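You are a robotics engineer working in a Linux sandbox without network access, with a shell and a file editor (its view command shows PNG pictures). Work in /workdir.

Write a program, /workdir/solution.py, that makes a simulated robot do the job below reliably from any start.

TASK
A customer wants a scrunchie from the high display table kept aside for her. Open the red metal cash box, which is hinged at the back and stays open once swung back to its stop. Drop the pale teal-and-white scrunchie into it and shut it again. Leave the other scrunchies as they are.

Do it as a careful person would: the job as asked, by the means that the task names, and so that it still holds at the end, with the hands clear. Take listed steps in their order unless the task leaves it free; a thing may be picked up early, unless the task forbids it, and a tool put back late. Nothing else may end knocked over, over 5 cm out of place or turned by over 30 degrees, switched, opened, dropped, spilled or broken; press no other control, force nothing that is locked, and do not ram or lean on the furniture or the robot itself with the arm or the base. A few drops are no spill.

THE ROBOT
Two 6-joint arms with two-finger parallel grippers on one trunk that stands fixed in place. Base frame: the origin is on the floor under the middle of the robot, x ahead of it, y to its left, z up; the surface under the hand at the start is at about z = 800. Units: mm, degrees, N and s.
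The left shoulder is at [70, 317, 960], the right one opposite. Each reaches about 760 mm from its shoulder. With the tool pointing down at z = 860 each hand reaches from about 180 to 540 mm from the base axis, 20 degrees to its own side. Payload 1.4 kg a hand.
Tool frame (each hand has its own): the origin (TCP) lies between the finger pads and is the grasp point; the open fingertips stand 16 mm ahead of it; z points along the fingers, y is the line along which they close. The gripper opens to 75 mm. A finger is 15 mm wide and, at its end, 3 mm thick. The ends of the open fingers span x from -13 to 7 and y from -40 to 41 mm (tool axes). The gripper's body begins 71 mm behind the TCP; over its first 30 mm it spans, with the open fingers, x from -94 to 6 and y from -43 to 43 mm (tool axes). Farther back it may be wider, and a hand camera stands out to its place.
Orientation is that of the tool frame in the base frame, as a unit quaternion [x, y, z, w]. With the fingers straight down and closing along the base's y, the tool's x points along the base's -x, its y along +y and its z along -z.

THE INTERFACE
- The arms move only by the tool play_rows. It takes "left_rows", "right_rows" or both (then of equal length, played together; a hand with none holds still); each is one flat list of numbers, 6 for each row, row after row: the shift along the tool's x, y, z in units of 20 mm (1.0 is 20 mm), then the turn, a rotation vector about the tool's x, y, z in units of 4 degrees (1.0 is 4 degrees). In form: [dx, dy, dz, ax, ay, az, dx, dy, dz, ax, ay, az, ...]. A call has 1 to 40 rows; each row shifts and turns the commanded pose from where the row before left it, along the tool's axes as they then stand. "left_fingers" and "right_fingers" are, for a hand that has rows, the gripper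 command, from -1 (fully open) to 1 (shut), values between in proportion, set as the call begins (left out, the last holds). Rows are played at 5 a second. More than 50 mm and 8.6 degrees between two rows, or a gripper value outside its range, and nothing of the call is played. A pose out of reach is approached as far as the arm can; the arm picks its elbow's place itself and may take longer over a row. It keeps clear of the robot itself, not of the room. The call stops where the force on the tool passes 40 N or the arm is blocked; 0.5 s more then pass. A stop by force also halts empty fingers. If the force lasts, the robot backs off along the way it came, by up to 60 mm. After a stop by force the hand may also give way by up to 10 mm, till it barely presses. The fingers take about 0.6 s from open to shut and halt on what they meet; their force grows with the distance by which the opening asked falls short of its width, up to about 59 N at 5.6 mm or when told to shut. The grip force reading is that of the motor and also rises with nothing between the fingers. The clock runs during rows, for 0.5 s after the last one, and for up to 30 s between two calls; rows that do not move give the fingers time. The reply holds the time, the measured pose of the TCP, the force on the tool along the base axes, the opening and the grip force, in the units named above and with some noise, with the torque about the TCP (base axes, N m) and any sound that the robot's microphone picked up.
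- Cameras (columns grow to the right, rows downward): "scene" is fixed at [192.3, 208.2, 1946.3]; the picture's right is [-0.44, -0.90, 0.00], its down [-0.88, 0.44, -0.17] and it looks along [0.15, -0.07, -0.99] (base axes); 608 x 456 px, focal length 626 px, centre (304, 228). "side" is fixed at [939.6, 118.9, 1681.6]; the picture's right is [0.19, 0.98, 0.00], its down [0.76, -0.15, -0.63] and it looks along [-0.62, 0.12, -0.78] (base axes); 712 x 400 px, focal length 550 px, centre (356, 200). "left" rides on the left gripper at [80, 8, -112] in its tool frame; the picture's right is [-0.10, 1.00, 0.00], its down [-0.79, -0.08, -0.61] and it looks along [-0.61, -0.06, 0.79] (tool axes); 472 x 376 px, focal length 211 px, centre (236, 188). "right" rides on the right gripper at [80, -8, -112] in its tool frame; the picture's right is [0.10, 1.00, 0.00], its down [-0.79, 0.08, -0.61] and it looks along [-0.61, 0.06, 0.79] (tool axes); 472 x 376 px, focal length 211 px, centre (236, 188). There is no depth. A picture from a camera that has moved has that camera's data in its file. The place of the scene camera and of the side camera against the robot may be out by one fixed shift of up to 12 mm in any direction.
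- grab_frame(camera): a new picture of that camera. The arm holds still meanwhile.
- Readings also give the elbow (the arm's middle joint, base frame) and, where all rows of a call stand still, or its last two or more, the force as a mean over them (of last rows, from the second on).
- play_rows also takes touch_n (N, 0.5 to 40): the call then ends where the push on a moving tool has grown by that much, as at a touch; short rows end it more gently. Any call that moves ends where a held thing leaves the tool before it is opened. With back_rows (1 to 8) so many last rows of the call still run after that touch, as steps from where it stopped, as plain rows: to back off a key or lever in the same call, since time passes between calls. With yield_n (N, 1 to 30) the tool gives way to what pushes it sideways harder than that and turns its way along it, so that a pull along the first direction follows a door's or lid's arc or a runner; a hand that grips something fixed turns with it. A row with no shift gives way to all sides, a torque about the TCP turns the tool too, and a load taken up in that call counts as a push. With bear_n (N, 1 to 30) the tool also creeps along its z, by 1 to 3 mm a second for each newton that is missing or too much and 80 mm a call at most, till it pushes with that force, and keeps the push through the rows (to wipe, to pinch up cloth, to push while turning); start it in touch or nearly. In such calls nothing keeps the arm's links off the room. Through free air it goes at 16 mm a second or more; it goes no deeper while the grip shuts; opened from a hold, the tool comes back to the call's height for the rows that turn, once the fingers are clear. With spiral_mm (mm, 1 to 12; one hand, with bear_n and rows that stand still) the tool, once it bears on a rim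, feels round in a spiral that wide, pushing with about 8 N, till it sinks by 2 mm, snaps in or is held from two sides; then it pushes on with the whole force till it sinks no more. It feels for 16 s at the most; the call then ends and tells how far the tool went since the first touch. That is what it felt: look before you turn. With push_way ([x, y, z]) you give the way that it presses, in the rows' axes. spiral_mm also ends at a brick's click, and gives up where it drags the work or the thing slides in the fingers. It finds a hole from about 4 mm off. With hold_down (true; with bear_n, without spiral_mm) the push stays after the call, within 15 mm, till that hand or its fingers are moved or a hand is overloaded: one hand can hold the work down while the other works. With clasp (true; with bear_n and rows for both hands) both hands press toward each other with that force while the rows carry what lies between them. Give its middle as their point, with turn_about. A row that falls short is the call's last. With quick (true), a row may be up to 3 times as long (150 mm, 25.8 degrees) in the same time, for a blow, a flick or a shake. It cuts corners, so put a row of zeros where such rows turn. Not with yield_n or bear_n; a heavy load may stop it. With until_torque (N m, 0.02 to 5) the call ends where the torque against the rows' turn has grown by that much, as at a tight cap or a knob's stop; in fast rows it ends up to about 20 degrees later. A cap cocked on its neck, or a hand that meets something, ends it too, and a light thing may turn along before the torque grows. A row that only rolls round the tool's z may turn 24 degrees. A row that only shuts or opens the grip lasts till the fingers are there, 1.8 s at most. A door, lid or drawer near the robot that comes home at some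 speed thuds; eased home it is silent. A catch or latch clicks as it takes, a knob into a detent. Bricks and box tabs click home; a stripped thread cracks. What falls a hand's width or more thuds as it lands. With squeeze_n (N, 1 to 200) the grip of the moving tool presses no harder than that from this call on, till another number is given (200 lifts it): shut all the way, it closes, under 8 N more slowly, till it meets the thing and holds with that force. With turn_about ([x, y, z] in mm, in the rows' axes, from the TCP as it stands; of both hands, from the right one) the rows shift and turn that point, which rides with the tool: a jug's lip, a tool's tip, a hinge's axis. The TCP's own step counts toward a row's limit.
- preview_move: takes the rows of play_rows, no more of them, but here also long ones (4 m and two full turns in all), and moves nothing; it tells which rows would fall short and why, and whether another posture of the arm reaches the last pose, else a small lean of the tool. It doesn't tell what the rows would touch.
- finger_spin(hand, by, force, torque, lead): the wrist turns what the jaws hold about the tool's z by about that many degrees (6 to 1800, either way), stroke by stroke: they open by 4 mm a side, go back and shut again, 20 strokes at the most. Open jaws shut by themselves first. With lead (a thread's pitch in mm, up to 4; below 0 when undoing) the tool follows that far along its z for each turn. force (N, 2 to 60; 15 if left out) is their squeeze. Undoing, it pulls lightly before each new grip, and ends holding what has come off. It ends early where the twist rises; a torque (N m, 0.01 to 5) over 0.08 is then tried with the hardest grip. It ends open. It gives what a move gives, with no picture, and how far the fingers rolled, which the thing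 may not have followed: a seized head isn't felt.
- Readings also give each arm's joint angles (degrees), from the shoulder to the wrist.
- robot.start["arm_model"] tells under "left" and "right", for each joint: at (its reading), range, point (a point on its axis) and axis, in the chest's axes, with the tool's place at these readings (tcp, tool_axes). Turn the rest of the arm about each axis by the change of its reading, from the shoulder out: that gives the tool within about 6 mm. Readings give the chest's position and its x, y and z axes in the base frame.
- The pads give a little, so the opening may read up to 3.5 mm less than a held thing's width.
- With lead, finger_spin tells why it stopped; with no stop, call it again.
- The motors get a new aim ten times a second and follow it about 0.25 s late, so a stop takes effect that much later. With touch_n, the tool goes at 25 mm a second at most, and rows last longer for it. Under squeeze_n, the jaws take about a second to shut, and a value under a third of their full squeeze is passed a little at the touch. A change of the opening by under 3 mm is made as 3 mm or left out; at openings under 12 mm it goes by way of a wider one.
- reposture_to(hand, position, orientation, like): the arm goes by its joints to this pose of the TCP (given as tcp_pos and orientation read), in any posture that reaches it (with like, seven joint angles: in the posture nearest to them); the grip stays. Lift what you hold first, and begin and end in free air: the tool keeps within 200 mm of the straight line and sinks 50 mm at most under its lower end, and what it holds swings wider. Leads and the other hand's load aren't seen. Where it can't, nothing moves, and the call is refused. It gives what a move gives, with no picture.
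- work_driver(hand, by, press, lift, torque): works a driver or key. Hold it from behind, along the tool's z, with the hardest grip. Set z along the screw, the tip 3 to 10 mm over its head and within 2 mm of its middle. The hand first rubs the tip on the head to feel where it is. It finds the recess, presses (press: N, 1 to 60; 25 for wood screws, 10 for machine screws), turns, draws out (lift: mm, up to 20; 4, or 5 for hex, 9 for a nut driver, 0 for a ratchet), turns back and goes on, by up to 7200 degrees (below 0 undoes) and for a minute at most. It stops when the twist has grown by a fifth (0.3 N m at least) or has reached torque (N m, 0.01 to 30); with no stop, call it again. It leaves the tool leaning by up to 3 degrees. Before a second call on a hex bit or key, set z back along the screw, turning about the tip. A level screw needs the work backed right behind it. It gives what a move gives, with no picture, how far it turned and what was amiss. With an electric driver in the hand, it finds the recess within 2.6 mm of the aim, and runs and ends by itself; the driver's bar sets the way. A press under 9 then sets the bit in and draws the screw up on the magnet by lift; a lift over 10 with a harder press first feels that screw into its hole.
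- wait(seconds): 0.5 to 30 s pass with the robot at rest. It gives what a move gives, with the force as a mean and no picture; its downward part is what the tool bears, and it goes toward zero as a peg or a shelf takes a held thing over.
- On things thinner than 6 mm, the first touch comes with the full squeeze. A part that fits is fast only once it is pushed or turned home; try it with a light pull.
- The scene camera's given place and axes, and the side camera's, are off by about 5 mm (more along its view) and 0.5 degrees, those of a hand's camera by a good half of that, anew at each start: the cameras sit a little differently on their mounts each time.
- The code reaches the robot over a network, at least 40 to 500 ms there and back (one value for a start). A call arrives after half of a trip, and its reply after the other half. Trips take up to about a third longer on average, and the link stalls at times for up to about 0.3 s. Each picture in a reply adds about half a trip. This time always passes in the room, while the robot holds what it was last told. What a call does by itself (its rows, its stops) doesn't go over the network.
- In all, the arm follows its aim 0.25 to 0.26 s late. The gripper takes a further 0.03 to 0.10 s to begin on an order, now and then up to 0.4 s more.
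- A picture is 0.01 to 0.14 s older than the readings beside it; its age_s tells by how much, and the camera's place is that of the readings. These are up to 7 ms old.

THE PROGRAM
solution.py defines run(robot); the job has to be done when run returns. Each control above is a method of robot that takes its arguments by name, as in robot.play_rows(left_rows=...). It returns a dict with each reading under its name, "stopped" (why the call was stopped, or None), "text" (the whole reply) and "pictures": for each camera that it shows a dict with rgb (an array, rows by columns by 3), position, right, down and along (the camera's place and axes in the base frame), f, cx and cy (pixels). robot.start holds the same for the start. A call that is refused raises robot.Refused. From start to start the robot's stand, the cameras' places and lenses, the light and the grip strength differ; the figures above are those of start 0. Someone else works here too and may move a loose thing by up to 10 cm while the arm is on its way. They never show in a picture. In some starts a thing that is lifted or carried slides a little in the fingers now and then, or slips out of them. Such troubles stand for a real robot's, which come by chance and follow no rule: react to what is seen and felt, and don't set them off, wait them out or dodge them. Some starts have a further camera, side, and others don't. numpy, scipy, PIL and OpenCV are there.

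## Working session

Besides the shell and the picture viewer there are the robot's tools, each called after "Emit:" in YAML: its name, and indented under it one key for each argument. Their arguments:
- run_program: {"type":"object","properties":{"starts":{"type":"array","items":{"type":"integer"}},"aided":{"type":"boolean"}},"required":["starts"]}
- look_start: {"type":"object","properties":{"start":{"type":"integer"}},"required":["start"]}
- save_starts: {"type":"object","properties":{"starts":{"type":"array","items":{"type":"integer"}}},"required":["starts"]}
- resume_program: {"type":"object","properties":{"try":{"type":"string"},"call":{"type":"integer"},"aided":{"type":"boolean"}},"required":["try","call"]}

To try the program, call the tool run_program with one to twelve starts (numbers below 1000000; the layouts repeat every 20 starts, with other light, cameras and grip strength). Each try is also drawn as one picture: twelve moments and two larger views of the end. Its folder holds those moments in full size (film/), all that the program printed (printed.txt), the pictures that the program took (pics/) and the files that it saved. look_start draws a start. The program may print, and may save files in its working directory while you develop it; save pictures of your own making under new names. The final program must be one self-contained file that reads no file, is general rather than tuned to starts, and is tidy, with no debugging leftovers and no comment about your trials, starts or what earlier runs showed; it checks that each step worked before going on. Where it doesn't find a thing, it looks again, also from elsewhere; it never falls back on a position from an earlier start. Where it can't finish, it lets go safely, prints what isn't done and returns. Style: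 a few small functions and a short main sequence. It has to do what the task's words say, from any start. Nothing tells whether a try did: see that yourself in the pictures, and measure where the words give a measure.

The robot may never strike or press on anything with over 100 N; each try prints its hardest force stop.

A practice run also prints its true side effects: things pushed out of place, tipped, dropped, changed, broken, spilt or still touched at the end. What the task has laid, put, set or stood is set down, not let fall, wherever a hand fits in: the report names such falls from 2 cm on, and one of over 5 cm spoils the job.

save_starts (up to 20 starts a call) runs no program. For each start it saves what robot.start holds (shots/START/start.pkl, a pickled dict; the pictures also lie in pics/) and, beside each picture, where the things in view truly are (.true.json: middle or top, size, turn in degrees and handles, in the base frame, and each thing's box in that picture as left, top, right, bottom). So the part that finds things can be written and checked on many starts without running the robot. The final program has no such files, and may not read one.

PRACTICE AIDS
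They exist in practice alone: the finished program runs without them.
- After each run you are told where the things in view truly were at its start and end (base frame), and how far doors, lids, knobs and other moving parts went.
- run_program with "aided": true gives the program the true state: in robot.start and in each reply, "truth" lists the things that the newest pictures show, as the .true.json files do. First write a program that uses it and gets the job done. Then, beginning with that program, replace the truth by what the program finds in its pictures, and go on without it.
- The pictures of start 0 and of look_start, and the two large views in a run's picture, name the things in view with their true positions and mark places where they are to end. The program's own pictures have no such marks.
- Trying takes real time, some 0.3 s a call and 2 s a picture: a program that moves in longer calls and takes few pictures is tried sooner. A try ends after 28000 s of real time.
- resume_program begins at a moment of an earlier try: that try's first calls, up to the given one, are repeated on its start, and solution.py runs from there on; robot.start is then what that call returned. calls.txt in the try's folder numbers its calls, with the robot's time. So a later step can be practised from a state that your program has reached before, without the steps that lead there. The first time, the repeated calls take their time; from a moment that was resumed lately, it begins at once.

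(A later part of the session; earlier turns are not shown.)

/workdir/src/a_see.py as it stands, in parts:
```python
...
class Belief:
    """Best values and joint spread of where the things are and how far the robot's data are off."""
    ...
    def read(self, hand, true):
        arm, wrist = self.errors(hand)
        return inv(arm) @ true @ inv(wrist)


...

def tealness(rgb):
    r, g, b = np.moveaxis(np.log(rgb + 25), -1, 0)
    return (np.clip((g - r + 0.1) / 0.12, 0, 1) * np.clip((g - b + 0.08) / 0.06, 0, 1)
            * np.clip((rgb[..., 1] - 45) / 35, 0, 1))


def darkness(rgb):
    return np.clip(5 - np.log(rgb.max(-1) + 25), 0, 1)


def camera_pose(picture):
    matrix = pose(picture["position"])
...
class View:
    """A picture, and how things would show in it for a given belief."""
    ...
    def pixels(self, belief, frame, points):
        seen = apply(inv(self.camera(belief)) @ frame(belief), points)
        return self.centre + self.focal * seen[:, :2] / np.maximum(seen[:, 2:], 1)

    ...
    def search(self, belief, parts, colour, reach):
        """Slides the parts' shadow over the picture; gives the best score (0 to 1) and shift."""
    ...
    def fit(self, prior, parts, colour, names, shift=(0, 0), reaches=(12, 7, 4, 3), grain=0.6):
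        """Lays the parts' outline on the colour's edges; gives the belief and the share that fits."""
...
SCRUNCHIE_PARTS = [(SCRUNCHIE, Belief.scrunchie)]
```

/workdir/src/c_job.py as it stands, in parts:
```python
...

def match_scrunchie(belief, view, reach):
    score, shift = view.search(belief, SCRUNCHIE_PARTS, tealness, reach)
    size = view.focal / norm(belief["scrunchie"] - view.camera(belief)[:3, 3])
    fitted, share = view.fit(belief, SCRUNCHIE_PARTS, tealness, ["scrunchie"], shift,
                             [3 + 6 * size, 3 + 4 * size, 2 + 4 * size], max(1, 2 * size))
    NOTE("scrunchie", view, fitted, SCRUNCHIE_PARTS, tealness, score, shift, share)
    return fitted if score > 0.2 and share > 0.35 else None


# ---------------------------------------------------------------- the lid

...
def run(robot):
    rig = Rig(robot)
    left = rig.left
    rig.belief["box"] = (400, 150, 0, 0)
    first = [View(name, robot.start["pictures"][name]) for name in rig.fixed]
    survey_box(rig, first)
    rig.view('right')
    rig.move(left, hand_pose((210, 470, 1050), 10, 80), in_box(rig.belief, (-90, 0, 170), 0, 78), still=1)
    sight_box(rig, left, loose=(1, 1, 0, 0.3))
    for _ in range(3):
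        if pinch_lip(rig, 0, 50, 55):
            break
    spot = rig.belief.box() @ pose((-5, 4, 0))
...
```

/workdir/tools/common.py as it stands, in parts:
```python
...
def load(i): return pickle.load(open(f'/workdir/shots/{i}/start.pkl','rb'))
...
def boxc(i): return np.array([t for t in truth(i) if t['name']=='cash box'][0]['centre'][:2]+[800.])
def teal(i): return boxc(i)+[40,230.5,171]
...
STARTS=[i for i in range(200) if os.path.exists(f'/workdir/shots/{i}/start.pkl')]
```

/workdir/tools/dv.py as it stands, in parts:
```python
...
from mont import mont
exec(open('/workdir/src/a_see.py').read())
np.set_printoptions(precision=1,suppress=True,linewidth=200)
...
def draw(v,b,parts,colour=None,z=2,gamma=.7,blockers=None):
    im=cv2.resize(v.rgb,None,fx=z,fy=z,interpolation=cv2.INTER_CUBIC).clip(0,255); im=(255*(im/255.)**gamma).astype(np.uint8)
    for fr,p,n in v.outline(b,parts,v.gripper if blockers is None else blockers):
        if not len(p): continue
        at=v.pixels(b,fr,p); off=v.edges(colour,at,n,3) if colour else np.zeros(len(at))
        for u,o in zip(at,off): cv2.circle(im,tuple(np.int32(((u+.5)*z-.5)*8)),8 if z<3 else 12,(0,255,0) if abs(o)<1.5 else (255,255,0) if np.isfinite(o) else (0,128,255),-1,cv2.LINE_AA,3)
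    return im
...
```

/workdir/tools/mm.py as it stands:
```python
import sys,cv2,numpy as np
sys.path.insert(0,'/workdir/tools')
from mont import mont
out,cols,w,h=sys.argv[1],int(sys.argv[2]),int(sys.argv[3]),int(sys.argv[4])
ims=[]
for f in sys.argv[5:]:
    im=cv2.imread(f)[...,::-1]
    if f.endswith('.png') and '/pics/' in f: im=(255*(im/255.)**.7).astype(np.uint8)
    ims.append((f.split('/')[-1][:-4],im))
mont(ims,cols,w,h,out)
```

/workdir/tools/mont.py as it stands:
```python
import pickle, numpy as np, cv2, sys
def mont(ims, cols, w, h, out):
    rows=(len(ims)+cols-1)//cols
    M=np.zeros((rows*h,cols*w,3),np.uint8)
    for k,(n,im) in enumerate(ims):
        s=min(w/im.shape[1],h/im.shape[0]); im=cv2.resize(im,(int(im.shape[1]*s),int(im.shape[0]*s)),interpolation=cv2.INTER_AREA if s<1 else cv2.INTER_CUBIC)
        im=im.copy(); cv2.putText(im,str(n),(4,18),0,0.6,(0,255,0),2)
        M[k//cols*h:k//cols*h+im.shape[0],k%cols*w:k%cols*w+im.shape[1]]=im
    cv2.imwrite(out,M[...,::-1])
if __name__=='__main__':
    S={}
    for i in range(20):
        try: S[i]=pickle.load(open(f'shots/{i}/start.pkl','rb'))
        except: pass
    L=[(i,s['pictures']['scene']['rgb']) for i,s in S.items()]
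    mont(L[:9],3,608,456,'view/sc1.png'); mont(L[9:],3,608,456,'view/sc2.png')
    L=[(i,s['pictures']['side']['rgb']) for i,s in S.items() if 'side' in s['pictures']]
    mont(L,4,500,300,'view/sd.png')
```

```bash
cd /workdir; cut -c1-150 runs/020_start12/calls.txt | head -30; python3 - <<'E'
import pickle,numpy as np
np.set_printoptions(precision=1,suppress=True)
from scipy.spatial.transform import Rotation as R
L=pickle.load(open('runs/020_start12/log.pkl','rb'))
Rb=R.from_euler('z',11,degrees=True).as_matrix()
for k,r in enumerate(L[:22]):
    if 'left_tcp_pos' in r:
        M=R.from_quat(r['left_orientation']).as_matrix(); p=np.array(r['left_tcp_pos'])+M@[-2,0,16]
        print(k,(p-[457,243,800])@Rb,(np.array(r.get('left_mean force',r['left_ft_force']))@Rb),r['left_width'],R.from_matrix(Rb.T@M@R.from_euler('y',-140,degrees=True).as_matrix()).as_rotvec(degrees=True))
E
R=runs/020_start12; python3 tools/mm.py view/a.png 2 800 640 $R/pics/009_left.png $R/pics/019_left.png
```

```text
1 1.7 s grab_frame
2 6.7 s play_rows
3 6.8 s grab_frame
4 9.7 s play_rows
5 9.8 s grab_frame
6 13.3 s play_rows
7 13.5 s grab_frame
8 15.8 s play_rows
9 18.5 s play_rows
10 19.8 s play_rows
11 19.9 s grab_frame
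12 23.4 s play_rows
13 23.6 s grab_frame
14 26.8 s play_rows
15 26.9 s grab_frame
16 29.5 s play_rows
17 31.6 s play_rows
18 36.4 s play_rows
19 36.6 s grab_frame
20 40.2 s play_rows
21 42.2 s play_rows
22 42.5 s grab_frame
23 42.8 s grab_frame
24 44.8 s play_rows
25 46.4 s play_rows
26 48.3 s play_rows
27 49.9 s play_rows
28 51.6 s play_rows
29 53.4 s play_rows
30 55.0 s play_rows
0 [-190.1  425.8   71. ] [ 0.1  0.2 -0.3] 75.1 [  4.4  39.9 -10.1]
2 [-93.4   3.5 170.8] [-2.1  0.3 -0.2] 75.1 [ 0.  28.6 -0.6]
4 [-129.9    2.6   51.3] [ 2.6 -1.6  0.4] 75.1 [ 3.1  1.3 -0. ]
6 [-94.3   7.2  47. ] [-4.   1.8  0.3] 75.1 [ 2.9  0.1 -1. ]
8 [-87.2   6.3  45.1] [-3.6  1.3  1.3] 75.1 [ 3.  -0.2 -1.5]
9 [-88.7  17.4  42.9] [-3.1  2.6  2.2] 0.0 [ 5.1  0.5 -0.7]
10 [-125.     2.5   49.9] [ 3.  -2.5  0.1] 75.1 [ 2.3 -1.7 -1.6]
12 [-93.4  -0.3  46.1] [-3.6  1.4  0. ] 75.1 [ 3.  -1.6  0.2]
14 [-89.3  -1.9  46.9] [-3.3  1.8  0.1] 75.1 [ 3.  -2.2  1.3]
16 [-82.   -2.4  46.7] [-6.   0.6  2.3] 75.1 [ 3.1 -1.9  0.9]
17 [-82.   -3.5  46.7] [-6.5  1.1  2.2] 69.7 [ 2.9 -1.5  0.8]
18 [-82.   -3.5  46.8] [-6.1  0.7  1.4] 69.7 [ 2.9 -1.5  0.8]
20 [-81.3  -2.6  46.6] [-5.7  3.5  0.6] 69.7 [ 2.9 -1.4  0.7]
21 [-79.6  -1.3  47. ] [-3.6  3.8  0.9] 69.7 [ 2.9 -1.5  0.8]
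```

View /workdir/view/a.png

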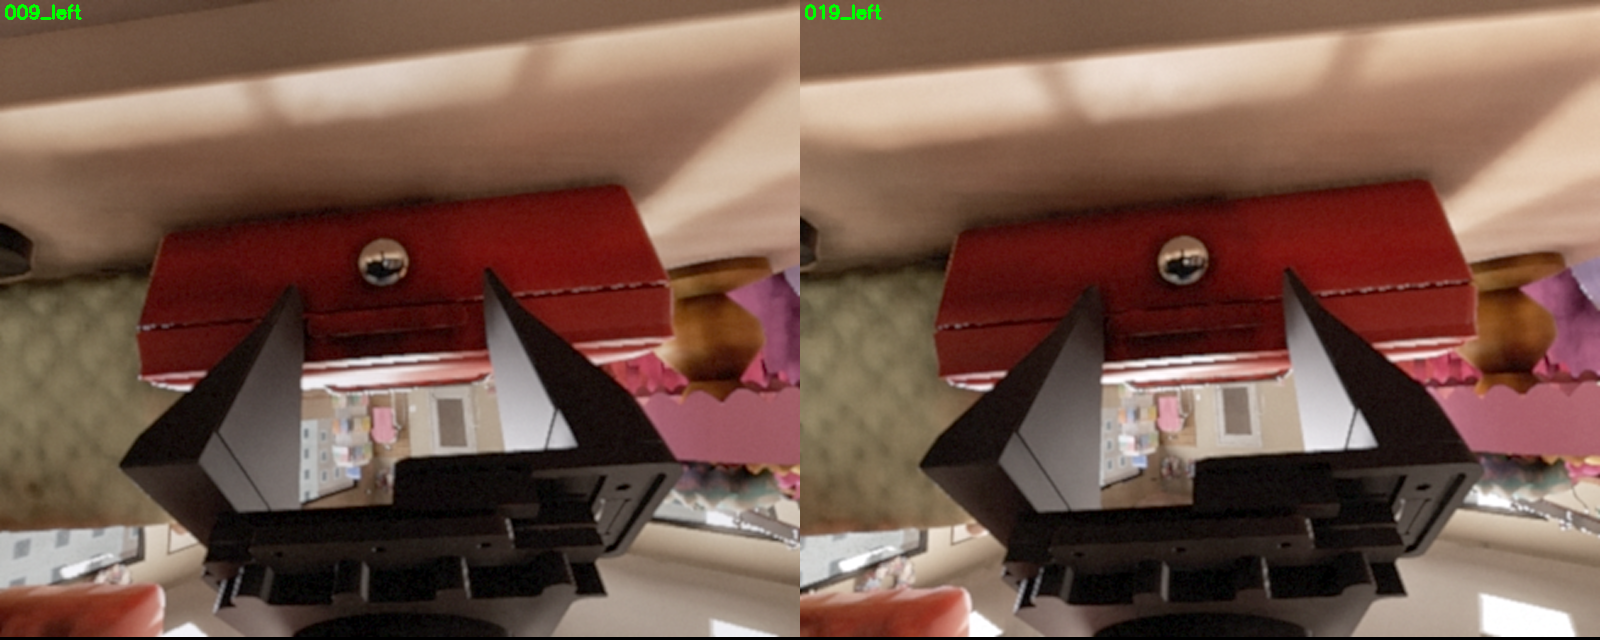

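```bash
cd /workdir/tools; cat t1.py; cat > t4.py <<'E'
from dv import *
def NOTE(*a): G.append(a)
src=open('/workdir/src/c_job.py').read(); exec(src[:src.index('# ---------------------------------------------------------------- the lid')])
ims=[]
for i in STARTS:
    st=load(i); b=Belief(); b['scrunchie']=(400,300,930); G=[]; o=f'{i:2d}'; reach=400
    for cam in('scene','side'):
        if cam not in st['pictures']: continue
        v=View(cam,st['pictures'][cam]); f=match_scrunchie(b,v,reach); _,_,ff,_,_,sc,sh,share=G[-1]
        o+=f' | {cam} {sc:.2f} {share:.2f} {ff["scrunchie"]-teal(i)}'
        if f: b=f; reach=60
        u=v.pixels(ff,Belief.scrunchie,[[0,0,0]])[0]; im=draw(v,ff,SCRUNCHIE_PARTS,tealness,z=3); x,y=np.int32(u*3)
        im=np.pad(im,((100,100),(100,100),(0,0)))[max(y,0):y+200,max(x,0):x+200]
        if im.size: ims.append((i,im))
    print(o)
mont(ims[:48],8,200,200,'/workdir/view/a.png')
E
python3 t4.py
```

```text
from dv import *
ims=[]
for i in STARTS:
    st=load(i); t=time.time(); b=Belief(); b['box']=(400,150,0,0); v=View('scene',st['pictures']['scene']); best=[]
    for h in range(-40,61,10):
        g=b.copy(); g['box']=(400,150,0,h); best.append((*v.search(g,BOX_PARTS,redness,300),g))
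    sc,sh,g=max(best,key=lambda t:t[0])
    g,share=v.fit(g,BOX_PARTS,redness,['box','lid'],sh)
    o=f"{i} {sc:.2f} {share:.2f} {g['box']-[*boxc(i)[:2],0,11]}"
    ims.append((i,draw(v,g,BOX_PARTS,redness))); u=v.pixels(g,Belief.box,[(0,0,40)])[0]*2; x,y=np.maximum(np.int32(u-220),0); ims[-1]=(i,ims[-1][1][y:y+440,x:x+440])
    v=View('side',st['pictures']['side']); sc,sh=v.search(g,BOX_PARTS,redness,40); g,share=v.fit(g,BOX_PARTS,redness,['box','lid'],sh)
    print(o,f"| {sc:.2f} {share:.2f}",g['box']-[*boxc(i)[:2],0,11],g['lid'],round(time.time()-t,1))
mont(ims[:15],5,360,360,'../view/a.png')
 0 | scene 0.46 0.89 [ 26.3   6.3 -22. ] | side 0.59 0.95 [17.5  3.1 -1.3]
 1 | scene 0.52 0.84 [  8.1  -5.9 -12.3] | side 0.66 0.98 [16.9 -2.7 18. ]
 2 | scene 0.52 0.98 [-24.  -15.4  62. ] | side 0.58 0.98 [ 2.5 -7.2 51.2]
 3 | scene 0.49 0.91 [-10.1 -18.6  52.4] | side 0.66 1.00 [ 13.8 -17.3  39.2]
 4 | scene 0.50 0.86 [-17.7   0.1  30.4] | side 0.61 0.97 [-21.8  13.2  28.3]
 5 | scene 0.47 0.89 [ 37.2  -5.  -59. ] | side 0.49 0.84 [ 17.6  -1.2 -15.4]
 6 | scene 0.52 0.92 [-23.7 -39.8  50. ] | side 0.60 1.00 [  1.5 -24.   39.2]
 7 | scene 0.47 0.64 [ -14.4 -393.9  -64.5] | side 0.16 0.00 [ -14.4 -393.9  -64.5]
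 8 | scene 0.52 0.89 [-20.7 -33.4  63.7] | side 0.51 0.91 [-21.4 -18.5  43. ]
 9 | scene 0.53 0.77 [-392.6   12.1 -347.1] | side 0.34 0.24 [-450.1   18.  -288.5]
10 | scene 0.59 1.00 [  1.2 -20.6  45.1] | side 0.64 1.00 [ 14.6 -18.8  30.2]
11 | scene 0.44 0.89 [ 23.3  14.5 -49.8] | side 0.49 0.95 [ 9.4 11.  -9.9]
12 | scene 0.47 0.88 [-16.1 -12.4  63.4] | side 0.54 0.89 [-8.3 -3.4 36.6]
13 | scene 0.47 0.89 [ 60.1  26.6 -80.3] | side 0.59 0.95 [ 29.3   8.8 -14.6]
14 | scene 0.51 0.92 [ -0.5 -16.4  19.6] | side 0.63 1.00 [ 5.  -7.7 31. ]
16 | scene 0.45 0.93 [ 22.7  41.7 -94.6] | side 0.49 0.80 [ 25.   16.7 -70.6]
17 | scene 0.47 0.81 [ -2.7 -24.   21.5] | side 0.61 1.00 [ 10.  -19.6  27.2]
18 | scene 0.52 0.95 [-34.1 -18.3  72.7] | side 0.42 0.97 [-8.8  1.8 35.6]
19 | scene 0.47 0.94 [-30.4  -8.2  63.2] | side 0.57 1.00 [-5.2 -3.9 37.8]
20 | scene 0.43 0.92 [ 11.1   7.9 -42.1] | side 0.46 0.88 [  1.    3.3 -21.6]
21 | scene 0.53 0.93 [ 24.9  -0.2 -52.5] | side 0.52 0.88 [ 18.7   4.  -19.8]
22 | scene 0.51 0.86 [ 12.1 -13.3  16.6] | side 0.47 0.80 [ 17.3 -13.6   2.4]
24 | scene 0.50 0.92 [-22.3 -23.5  65.4] | side 0.55 0.98 [ 5.2 -9.9 46. ]
25 | scene 0.51 0.83 [ 11.3 -17.8 -18.5] | side 0.67 1.00 [ 18.6 -15.6   0.3]
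26 | scene 0.60 0.88 [ -6.3 -31.6  55.4] | side 0.57 0.94 [-4.9 -9.4 27.8]
27 | scene 0.50 0.93 [ 23.8  16.9 -55.1] | side 0.55 0.92 [  1.6  10.9 -11.8]
30 | scene 0.47 0.88 [ 10.6  22.4 -36.4] | side 0.57 0.86 [ 0.4 12.7 -8.2]
31 | scene 0.47 0.81 [ 23.8  24.1 -43.1] | side 0.63 0.93 [12.5 11.6 -4.3]
32 | scene 0.49 0.91 [-15.8 -37.2  62.7] | side 0.66 1.00 [  6.9 -22.3  41.3]
33 | scene 0.45 0.97 [ 27.5  13.1 -39.9] | side 0.45 0.83 [ 19.9   4.2 -18.4]
34 | scene 0.47 0.92 [ 39.6 -11.1 -71.5] | side 0.46 0.88 [ 16.8 -14.9 -36.5]
36 | scene 0.45 0.92 [ 63.1  -5.5 -59.2] | side 0.62 0.92 [ 33.5  -3.6 -10.6]
37 | scene 0.44 0.94 [-41.5  49.4 -90.1] | side 0.33 0.92 [-24.   23.4 -22.6]
39 | scene 0.50 0.57 [-231.7   56.4 -283.4] | side 0.22 0.00 [-231.7   56.4 -283.4]
```

View /workdir/view/a.png

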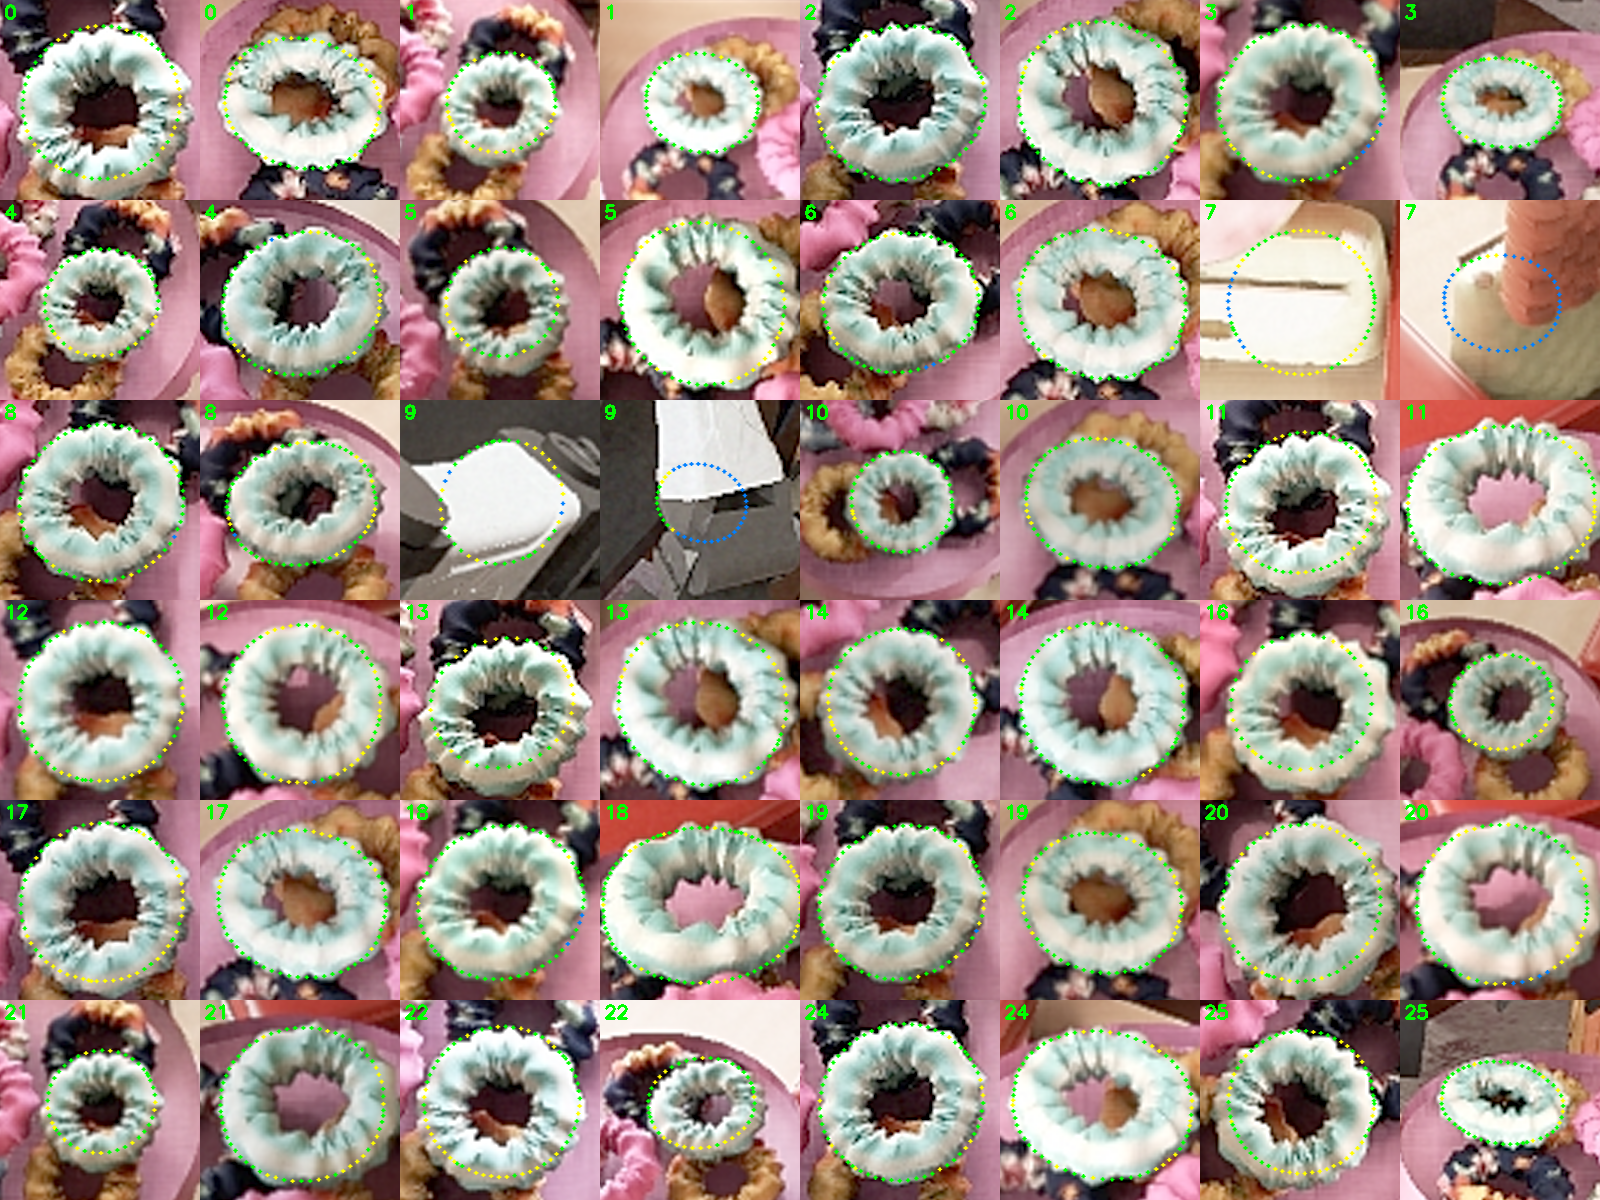

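```bash
cd /workdir/tools; cat > t5.py <<'E'
from dv import *
np.set_printoptions(precision=2)
ims=[]
for i in STARTS[::2]:
    st=load(i); o=f'{i:2d}'
    for cam in('scene','side'):
        p=st['pictures'][cam]; v=View(cam,p); b=Belief(); b['scrunchie']=teal(i)
        sc,sh=v.search(b,SCRUNCHIE_PARTS,tealness,24)
        a=np.arange(200)*np.pi/100; P=np.concatenate([np.c_[r*np.cos(a),r*np.sin(a),a*0+8] for r in(24,28,32)])
        u=np.int32(v.pixels(b,Belief.scrunchie,P)+sh+.5); c=np.log(v.rgb[u[:,1].clip(0,len(v.rgb)-1),u[:,0]]+25)
        o+=f" | g-r {np.percentile(c[:,1]-c[:,0],[15,50,85])} g-b {np.percentile(c[:,1]-c[:,2],[15,85])} g {np.exp(np.percentile(c[:,1],20))-25:.0f}"
        u=np.int32(v.pixels(b,Belief.box,np.array([[160,0,0]])+boxc(i)*[1,1,0]))[0].clip(0,np.array(v.rgb.shape[1::-1])-1); c=np.log(v.rgb[u[1],u[0]]+25); o+=f' tab {c[1]-c[0]:.2f}'
    print(o)
for i in(7,9,13,16,39,37):
    im=load(i)['pictures']['scene']['rgb'].astype(np.float32); r,g,bb=np.moveaxis(np.log(cv2.GaussianBlur(im,(0,0),.8)+25),-1,0)
    ims+=[(i,im.astype(np.uint8)),(i,(np.dstack([np.clip((g-r)/.15,0,1),np.clip((g-r)/.15,0,1)*np.clip((g-bb+.08)/.06,0,1),np.clip((g-r+.3)/.25,0,1)*.6])*255).astype(np.uint8))]
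mont(ims,4,400,300,'/workdir/view/a.png')
E
python3 t5.py
```

```text
 0 | g-r [0.   0.12 0.22] g-b [0.01 0.11] g 107 tab -0.07 | g-r [-0.01  0.1   0.16] g-b [0.04 0.08] g 160 tab -0.15
 2 | g-r [0.05 0.18 0.3 ] g-b [0.02 0.09] g 120 tab -0.05 | g-r [0.03 0.16 0.23] g-b [0.04 0.1 ] g 122 tab -0.14
 4 | g-r [-0.03  0.08  0.16] g-b [0.04 0.13] g 129 tab -0.13 | g-r [0.05 0.17 0.27] g-b [0.03 0.12] g 131 tab -0.06
 6 | g-r [0.05 0.16 0.23] g-b [0.05 0.14] g 136 tab -0.09 | g-r [-0.    0.11  0.17] g-b [0.04 0.08] g 182 tab -0.13
 8 | g-r [0.01 0.16 0.23] g-b [0.04 0.1 ] g 134 tab -0.11 | g-r [-0.05  0.05  0.16] g-b [0.03 0.09] g 101 tab -0.12
10 | g-r [0.05 0.15 0.21] g-b [0.05 0.1 ] g 128 tab -0.08 | g-r [0.03 0.15 0.2 ] g-b [0.06 0.1 ] g 146 tab -0.13
12 | g-r [-0.01  0.13  0.21] g-b [0.03 0.09] g 155 tab -0.10 | g-r [-0.04  0.07  0.18] g-b [0.05 0.11] g 161 tab -0.14
14 | g-r [0.02 0.14 0.2 ] g-b [0.04 0.11] g 125 tab -0.10 | g-r [0.05 0.16 0.23] g-b [0.02 0.06] g 182 tab -0.09
17 | g-r [0.   0.16 0.25] g-b [0.02 0.07] g 120 tab -0.13 | g-r [0.01 0.12 0.22] g-b [0.02 0.05] g 168 tab -0.14
19 | g-r [0.05 0.19 0.25] g-b [0.06 0.12] g 130 tab -0.09 | g-r [-0.04  0.07  0.19] g-b [0.08 0.12] g 158 tab -0.18
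21 | g-r [-0.    0.11  0.19] g-b [0.04 0.13] g 112 tab -0.11 | g-r [0.   0.1  0.24] g-b [0.02 0.12] g 106 tab -0.09
24 | g-r [0.02 0.17 0.25] g-b [0.03 0.08] g 142 tab -0.08 | g-r [-0.01  0.04  0.16] g-b [0.03 0.06] g 211 tab -0.09
26 | g-r [0.01 0.13 0.23] g-b [0.02 0.06] g 125 tab -0.11 | g-r [0.04 0.18 0.29] g-b [-0.02  0.03] g 118 tab -0.09
30 | g-r [0.   0.12 0.21] g-b [0.05 0.15] g 75 tab -0.12 | g-r [-0.    0.11  0.21] g-b [0.03 0.09] g 126 tab -0.15
32 | g-r [0.   0.11 0.2 ] g-b [0.05 0.12] g 142 tab -0.11 | g-r [0.04 0.12 0.16] g-b [0.05 0.09] g 196 tab -0.12
34 | g-r [0.02 0.14 0.23] g-b [0.04 0.11] g 93 tab -0.13 | g-r [0.03 0.15 0.24] g-b [0.03 0.09] g 98 tab -0.13
37 | g-r [-0.03  0.1   0.15] g-b [0.1  0.15] g 133 tab -0.17 | g-r [0.02 0.13 0.2 ] g-b [0.09 0.14] g 146 tab -0.11
```

View /workdir/view/a.png

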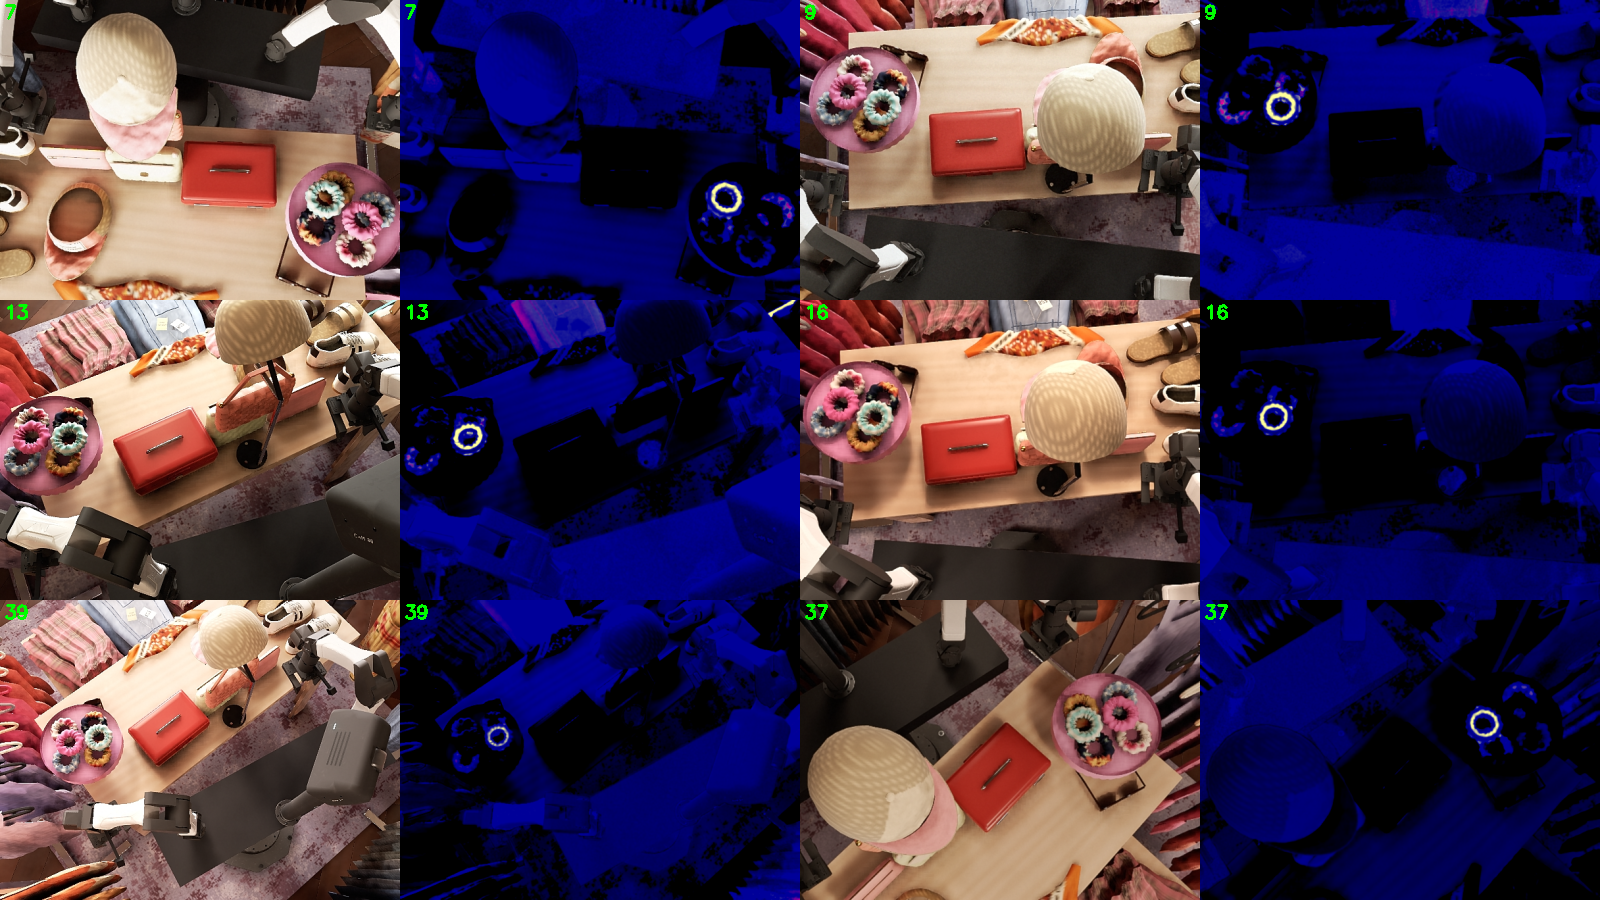

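```bash
cd /workdir; python3 - <<'E'
import re
s=open('src/a_see.py').read()
a=s.index('def tealness'); b=s.index('def darkness')
s=s[:a]+'''def tealness(rgb):
    r, g, b = np.moveaxis(np.log(rgb + 25), -1, 0)
    return np.clip((g - r) / 0.1, 0, 1) * np.clip((g - b + 0.07) / 0.06, 0, 1) * (rgb[..., 1] > 45)


def paleness(rgb):
    r, g, b = np.moveaxis(np.log(rgb + 25), -1, 0)
    return np.clip((np.minimum(g, b) - r + 0.42) / 0.35, 0, 1) * np.clip((rgb[..., 1] - 30) / 40, 0, 1)


'''+s[b:]
open('src/a_see.py','w').write(s)
s=open('src/c_job.py').read()
s=s.replace('view.fit(belief, SCRUNCHIE_PARTS, tealness,','view.fit(belief, SCRUNCHIE_PARTS, paleness,').replace('SCRUNCHIE_PARTS, tealness, score','SCRUNCHIE_PARTS, paleness, score').replace('score > 0.2 and','score > 0.1 and')
open('src/c_job.py','w').write(s)
E
cd tools; sed -i 's/SCRUNCHIE_PARTS,tealness,z=3/SCRUNCHIE_PARTS,paleness,z=3/' t4.py; python3 t4.py
```

```text
 0 | scene 0.39 0.92 [ -6.6 -14.1  79.3] | side 0.29 0.98 [ 13.  -13.1  59.2]
 1 | scene 0.32 0.91 [-59.2 -27.   95.2] | side 0.28 0.98 [ -3.2 -12.7  68.5]
 2 | scene 0.41 0.98 [-27.7 -16.2  69.4] | side 0.37 0.97 [ 3.  -8.  61.2]
 3 | scene 0.36 0.97 [-17.6 -24.   70.7] | side 0.32 1.00 [ 12.1 -21.9  52.3]
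 4 | scene 0.34 1.00 [-48.8 -18.2  97.8] | side 0.40 0.98 [-41.   12.5  69. ]
 5 | scene 0.36 0.80 [-4.  -2.  43.8] | side 0.33 0.97 [13.6  3.9 43.1]
 6 | scene 0.37 0.98 [-28.5 -45.4  61.2] | side 0.35 0.98 [  1.2 -27.4  47.8]
 7 | scene 0.41 0.98 [  6.1 -14.5  64.8] | side 0.35 0.83 [-26.2  -5.5  60.8]
 8 | scene 0.39 0.97 [-22.9 -36.5  72.1] | side 0.33 0.88 [-30.4 -18.1  56.5]
 9 | scene 0.41 1.00 [-16.7 -20.9  73.2] | side 0.42 0.98 [ 4.6 -1.7 66.7]
10 | scene 0.43 0.98 [ -3.8 -31.   67.4] | side 0.39 1.00 [ 17.7 -26.2  47.5]
11 | scene 0.33 1.00 [-40.9  -1.8  61.1] | side 0.25 0.98 [-13.   13.8  43.1]
12 | scene 0.41 0.97 [-21.4 -18.1  86.8] | side 0.32 1.00 [-12.2   1.5  69.9]
13 | scene 0.35 0.92 [-31.8  -2.9  56.9] | side 0.37 0.98 [ 0.1 -1.4 42.5]
14 | scene 0.37 0.97 [-14.6 -29.9  70.4] | side 0.48 1.00 [  1.6 -12.2  59.5]
16 | scene 0.33 1.00 [-27.4 -21.   69.2] | side 0.30 0.95 [-24.7  -0.1  59.7]
17 | scene 0.42 1.00 [-21.9 -36.5  87.2] | side 0.39 1.00 [  6.2 -26.6  64.3]
18 | scene 0.39 1.00 [-37.4 -20.7  80.6] | side 0.28 0.99 [-8.8  4.5 43.9]
19 | scene 0.40 1.00 [-36.  -11.7  74.4] | side 0.33 1.00 [-3.6 -8.  51.8]
20 | scene 0.38 0.91 [-19.9  -0.5  68.9] | side 0.26 0.95 [-11.7  13.8  49. ]
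21 | scene 0.39 0.84 [-26.6 -12.9  51.6] | side 0.37 0.92 [ 3.6 13.7 29.1]
22 | scene 0.40 0.98 [ -9.  -31.6  81.8] | side 0.30 0.89 [-19.9  -7.2  70.1]
24 | scene 0.42 1.00 [-24.7 -25.   72.3] | side 0.28 0.98 [ 6.5 -9.8 52.4]
25 | scene 0.35 0.95 [-18.1 -44.8  73.6] | side 0.36 1.00 [ 14.4 -33.8  52.2]
26 | scene 0.41 0.98 [-12.5 -46.1  81.6] | side 0.35 0.92 [-7.3 -9.8 46.3]
27 | scene 0.36 0.98 [-49.1  -3.6  98.7] | side 0.27 0.93 [-16.5  25.1  51.6]
30 | scene 0.35 0.88 [-30.5 -19.5  71.4] | side 0.33 0.94 [-8.2 -1.5 52.5]
31 | scene 0.28 0.86 [ -9.9 -16.8  44.8] | side 0.43 0.93 [ 5.5 -8.6 50.6]
32 | scene 0.35 0.98 [-19.7 -42.   75.1] | side 0.33 1.00 [  8.2 -24.8  50.6]
33 | scene 0.35 0.94 [-30.8   1.   75.6] | side 0.28 0.95 [-6.3 11.3 62.8]
34 | scene 0.37 0.95 [-30.9  -8.   71.3] | side 0.36 0.98 [-13.8   1.9  58.7]
36 | scene 0.35 0.97 [-24.3 -16.9  81.1] | side 0.30 0.96 [ 4.9  1.  52. ]
37 | scene 0.31 0.97 [ -8.2 -18.7  65. ] | side 0.31 0.95 [-18.    2.4  50.3]
39 | scene 0.28 0.93 [-46.8  21.5  82.7] | side 0.30 0.97 [-7.3 25.8 49.8]
```

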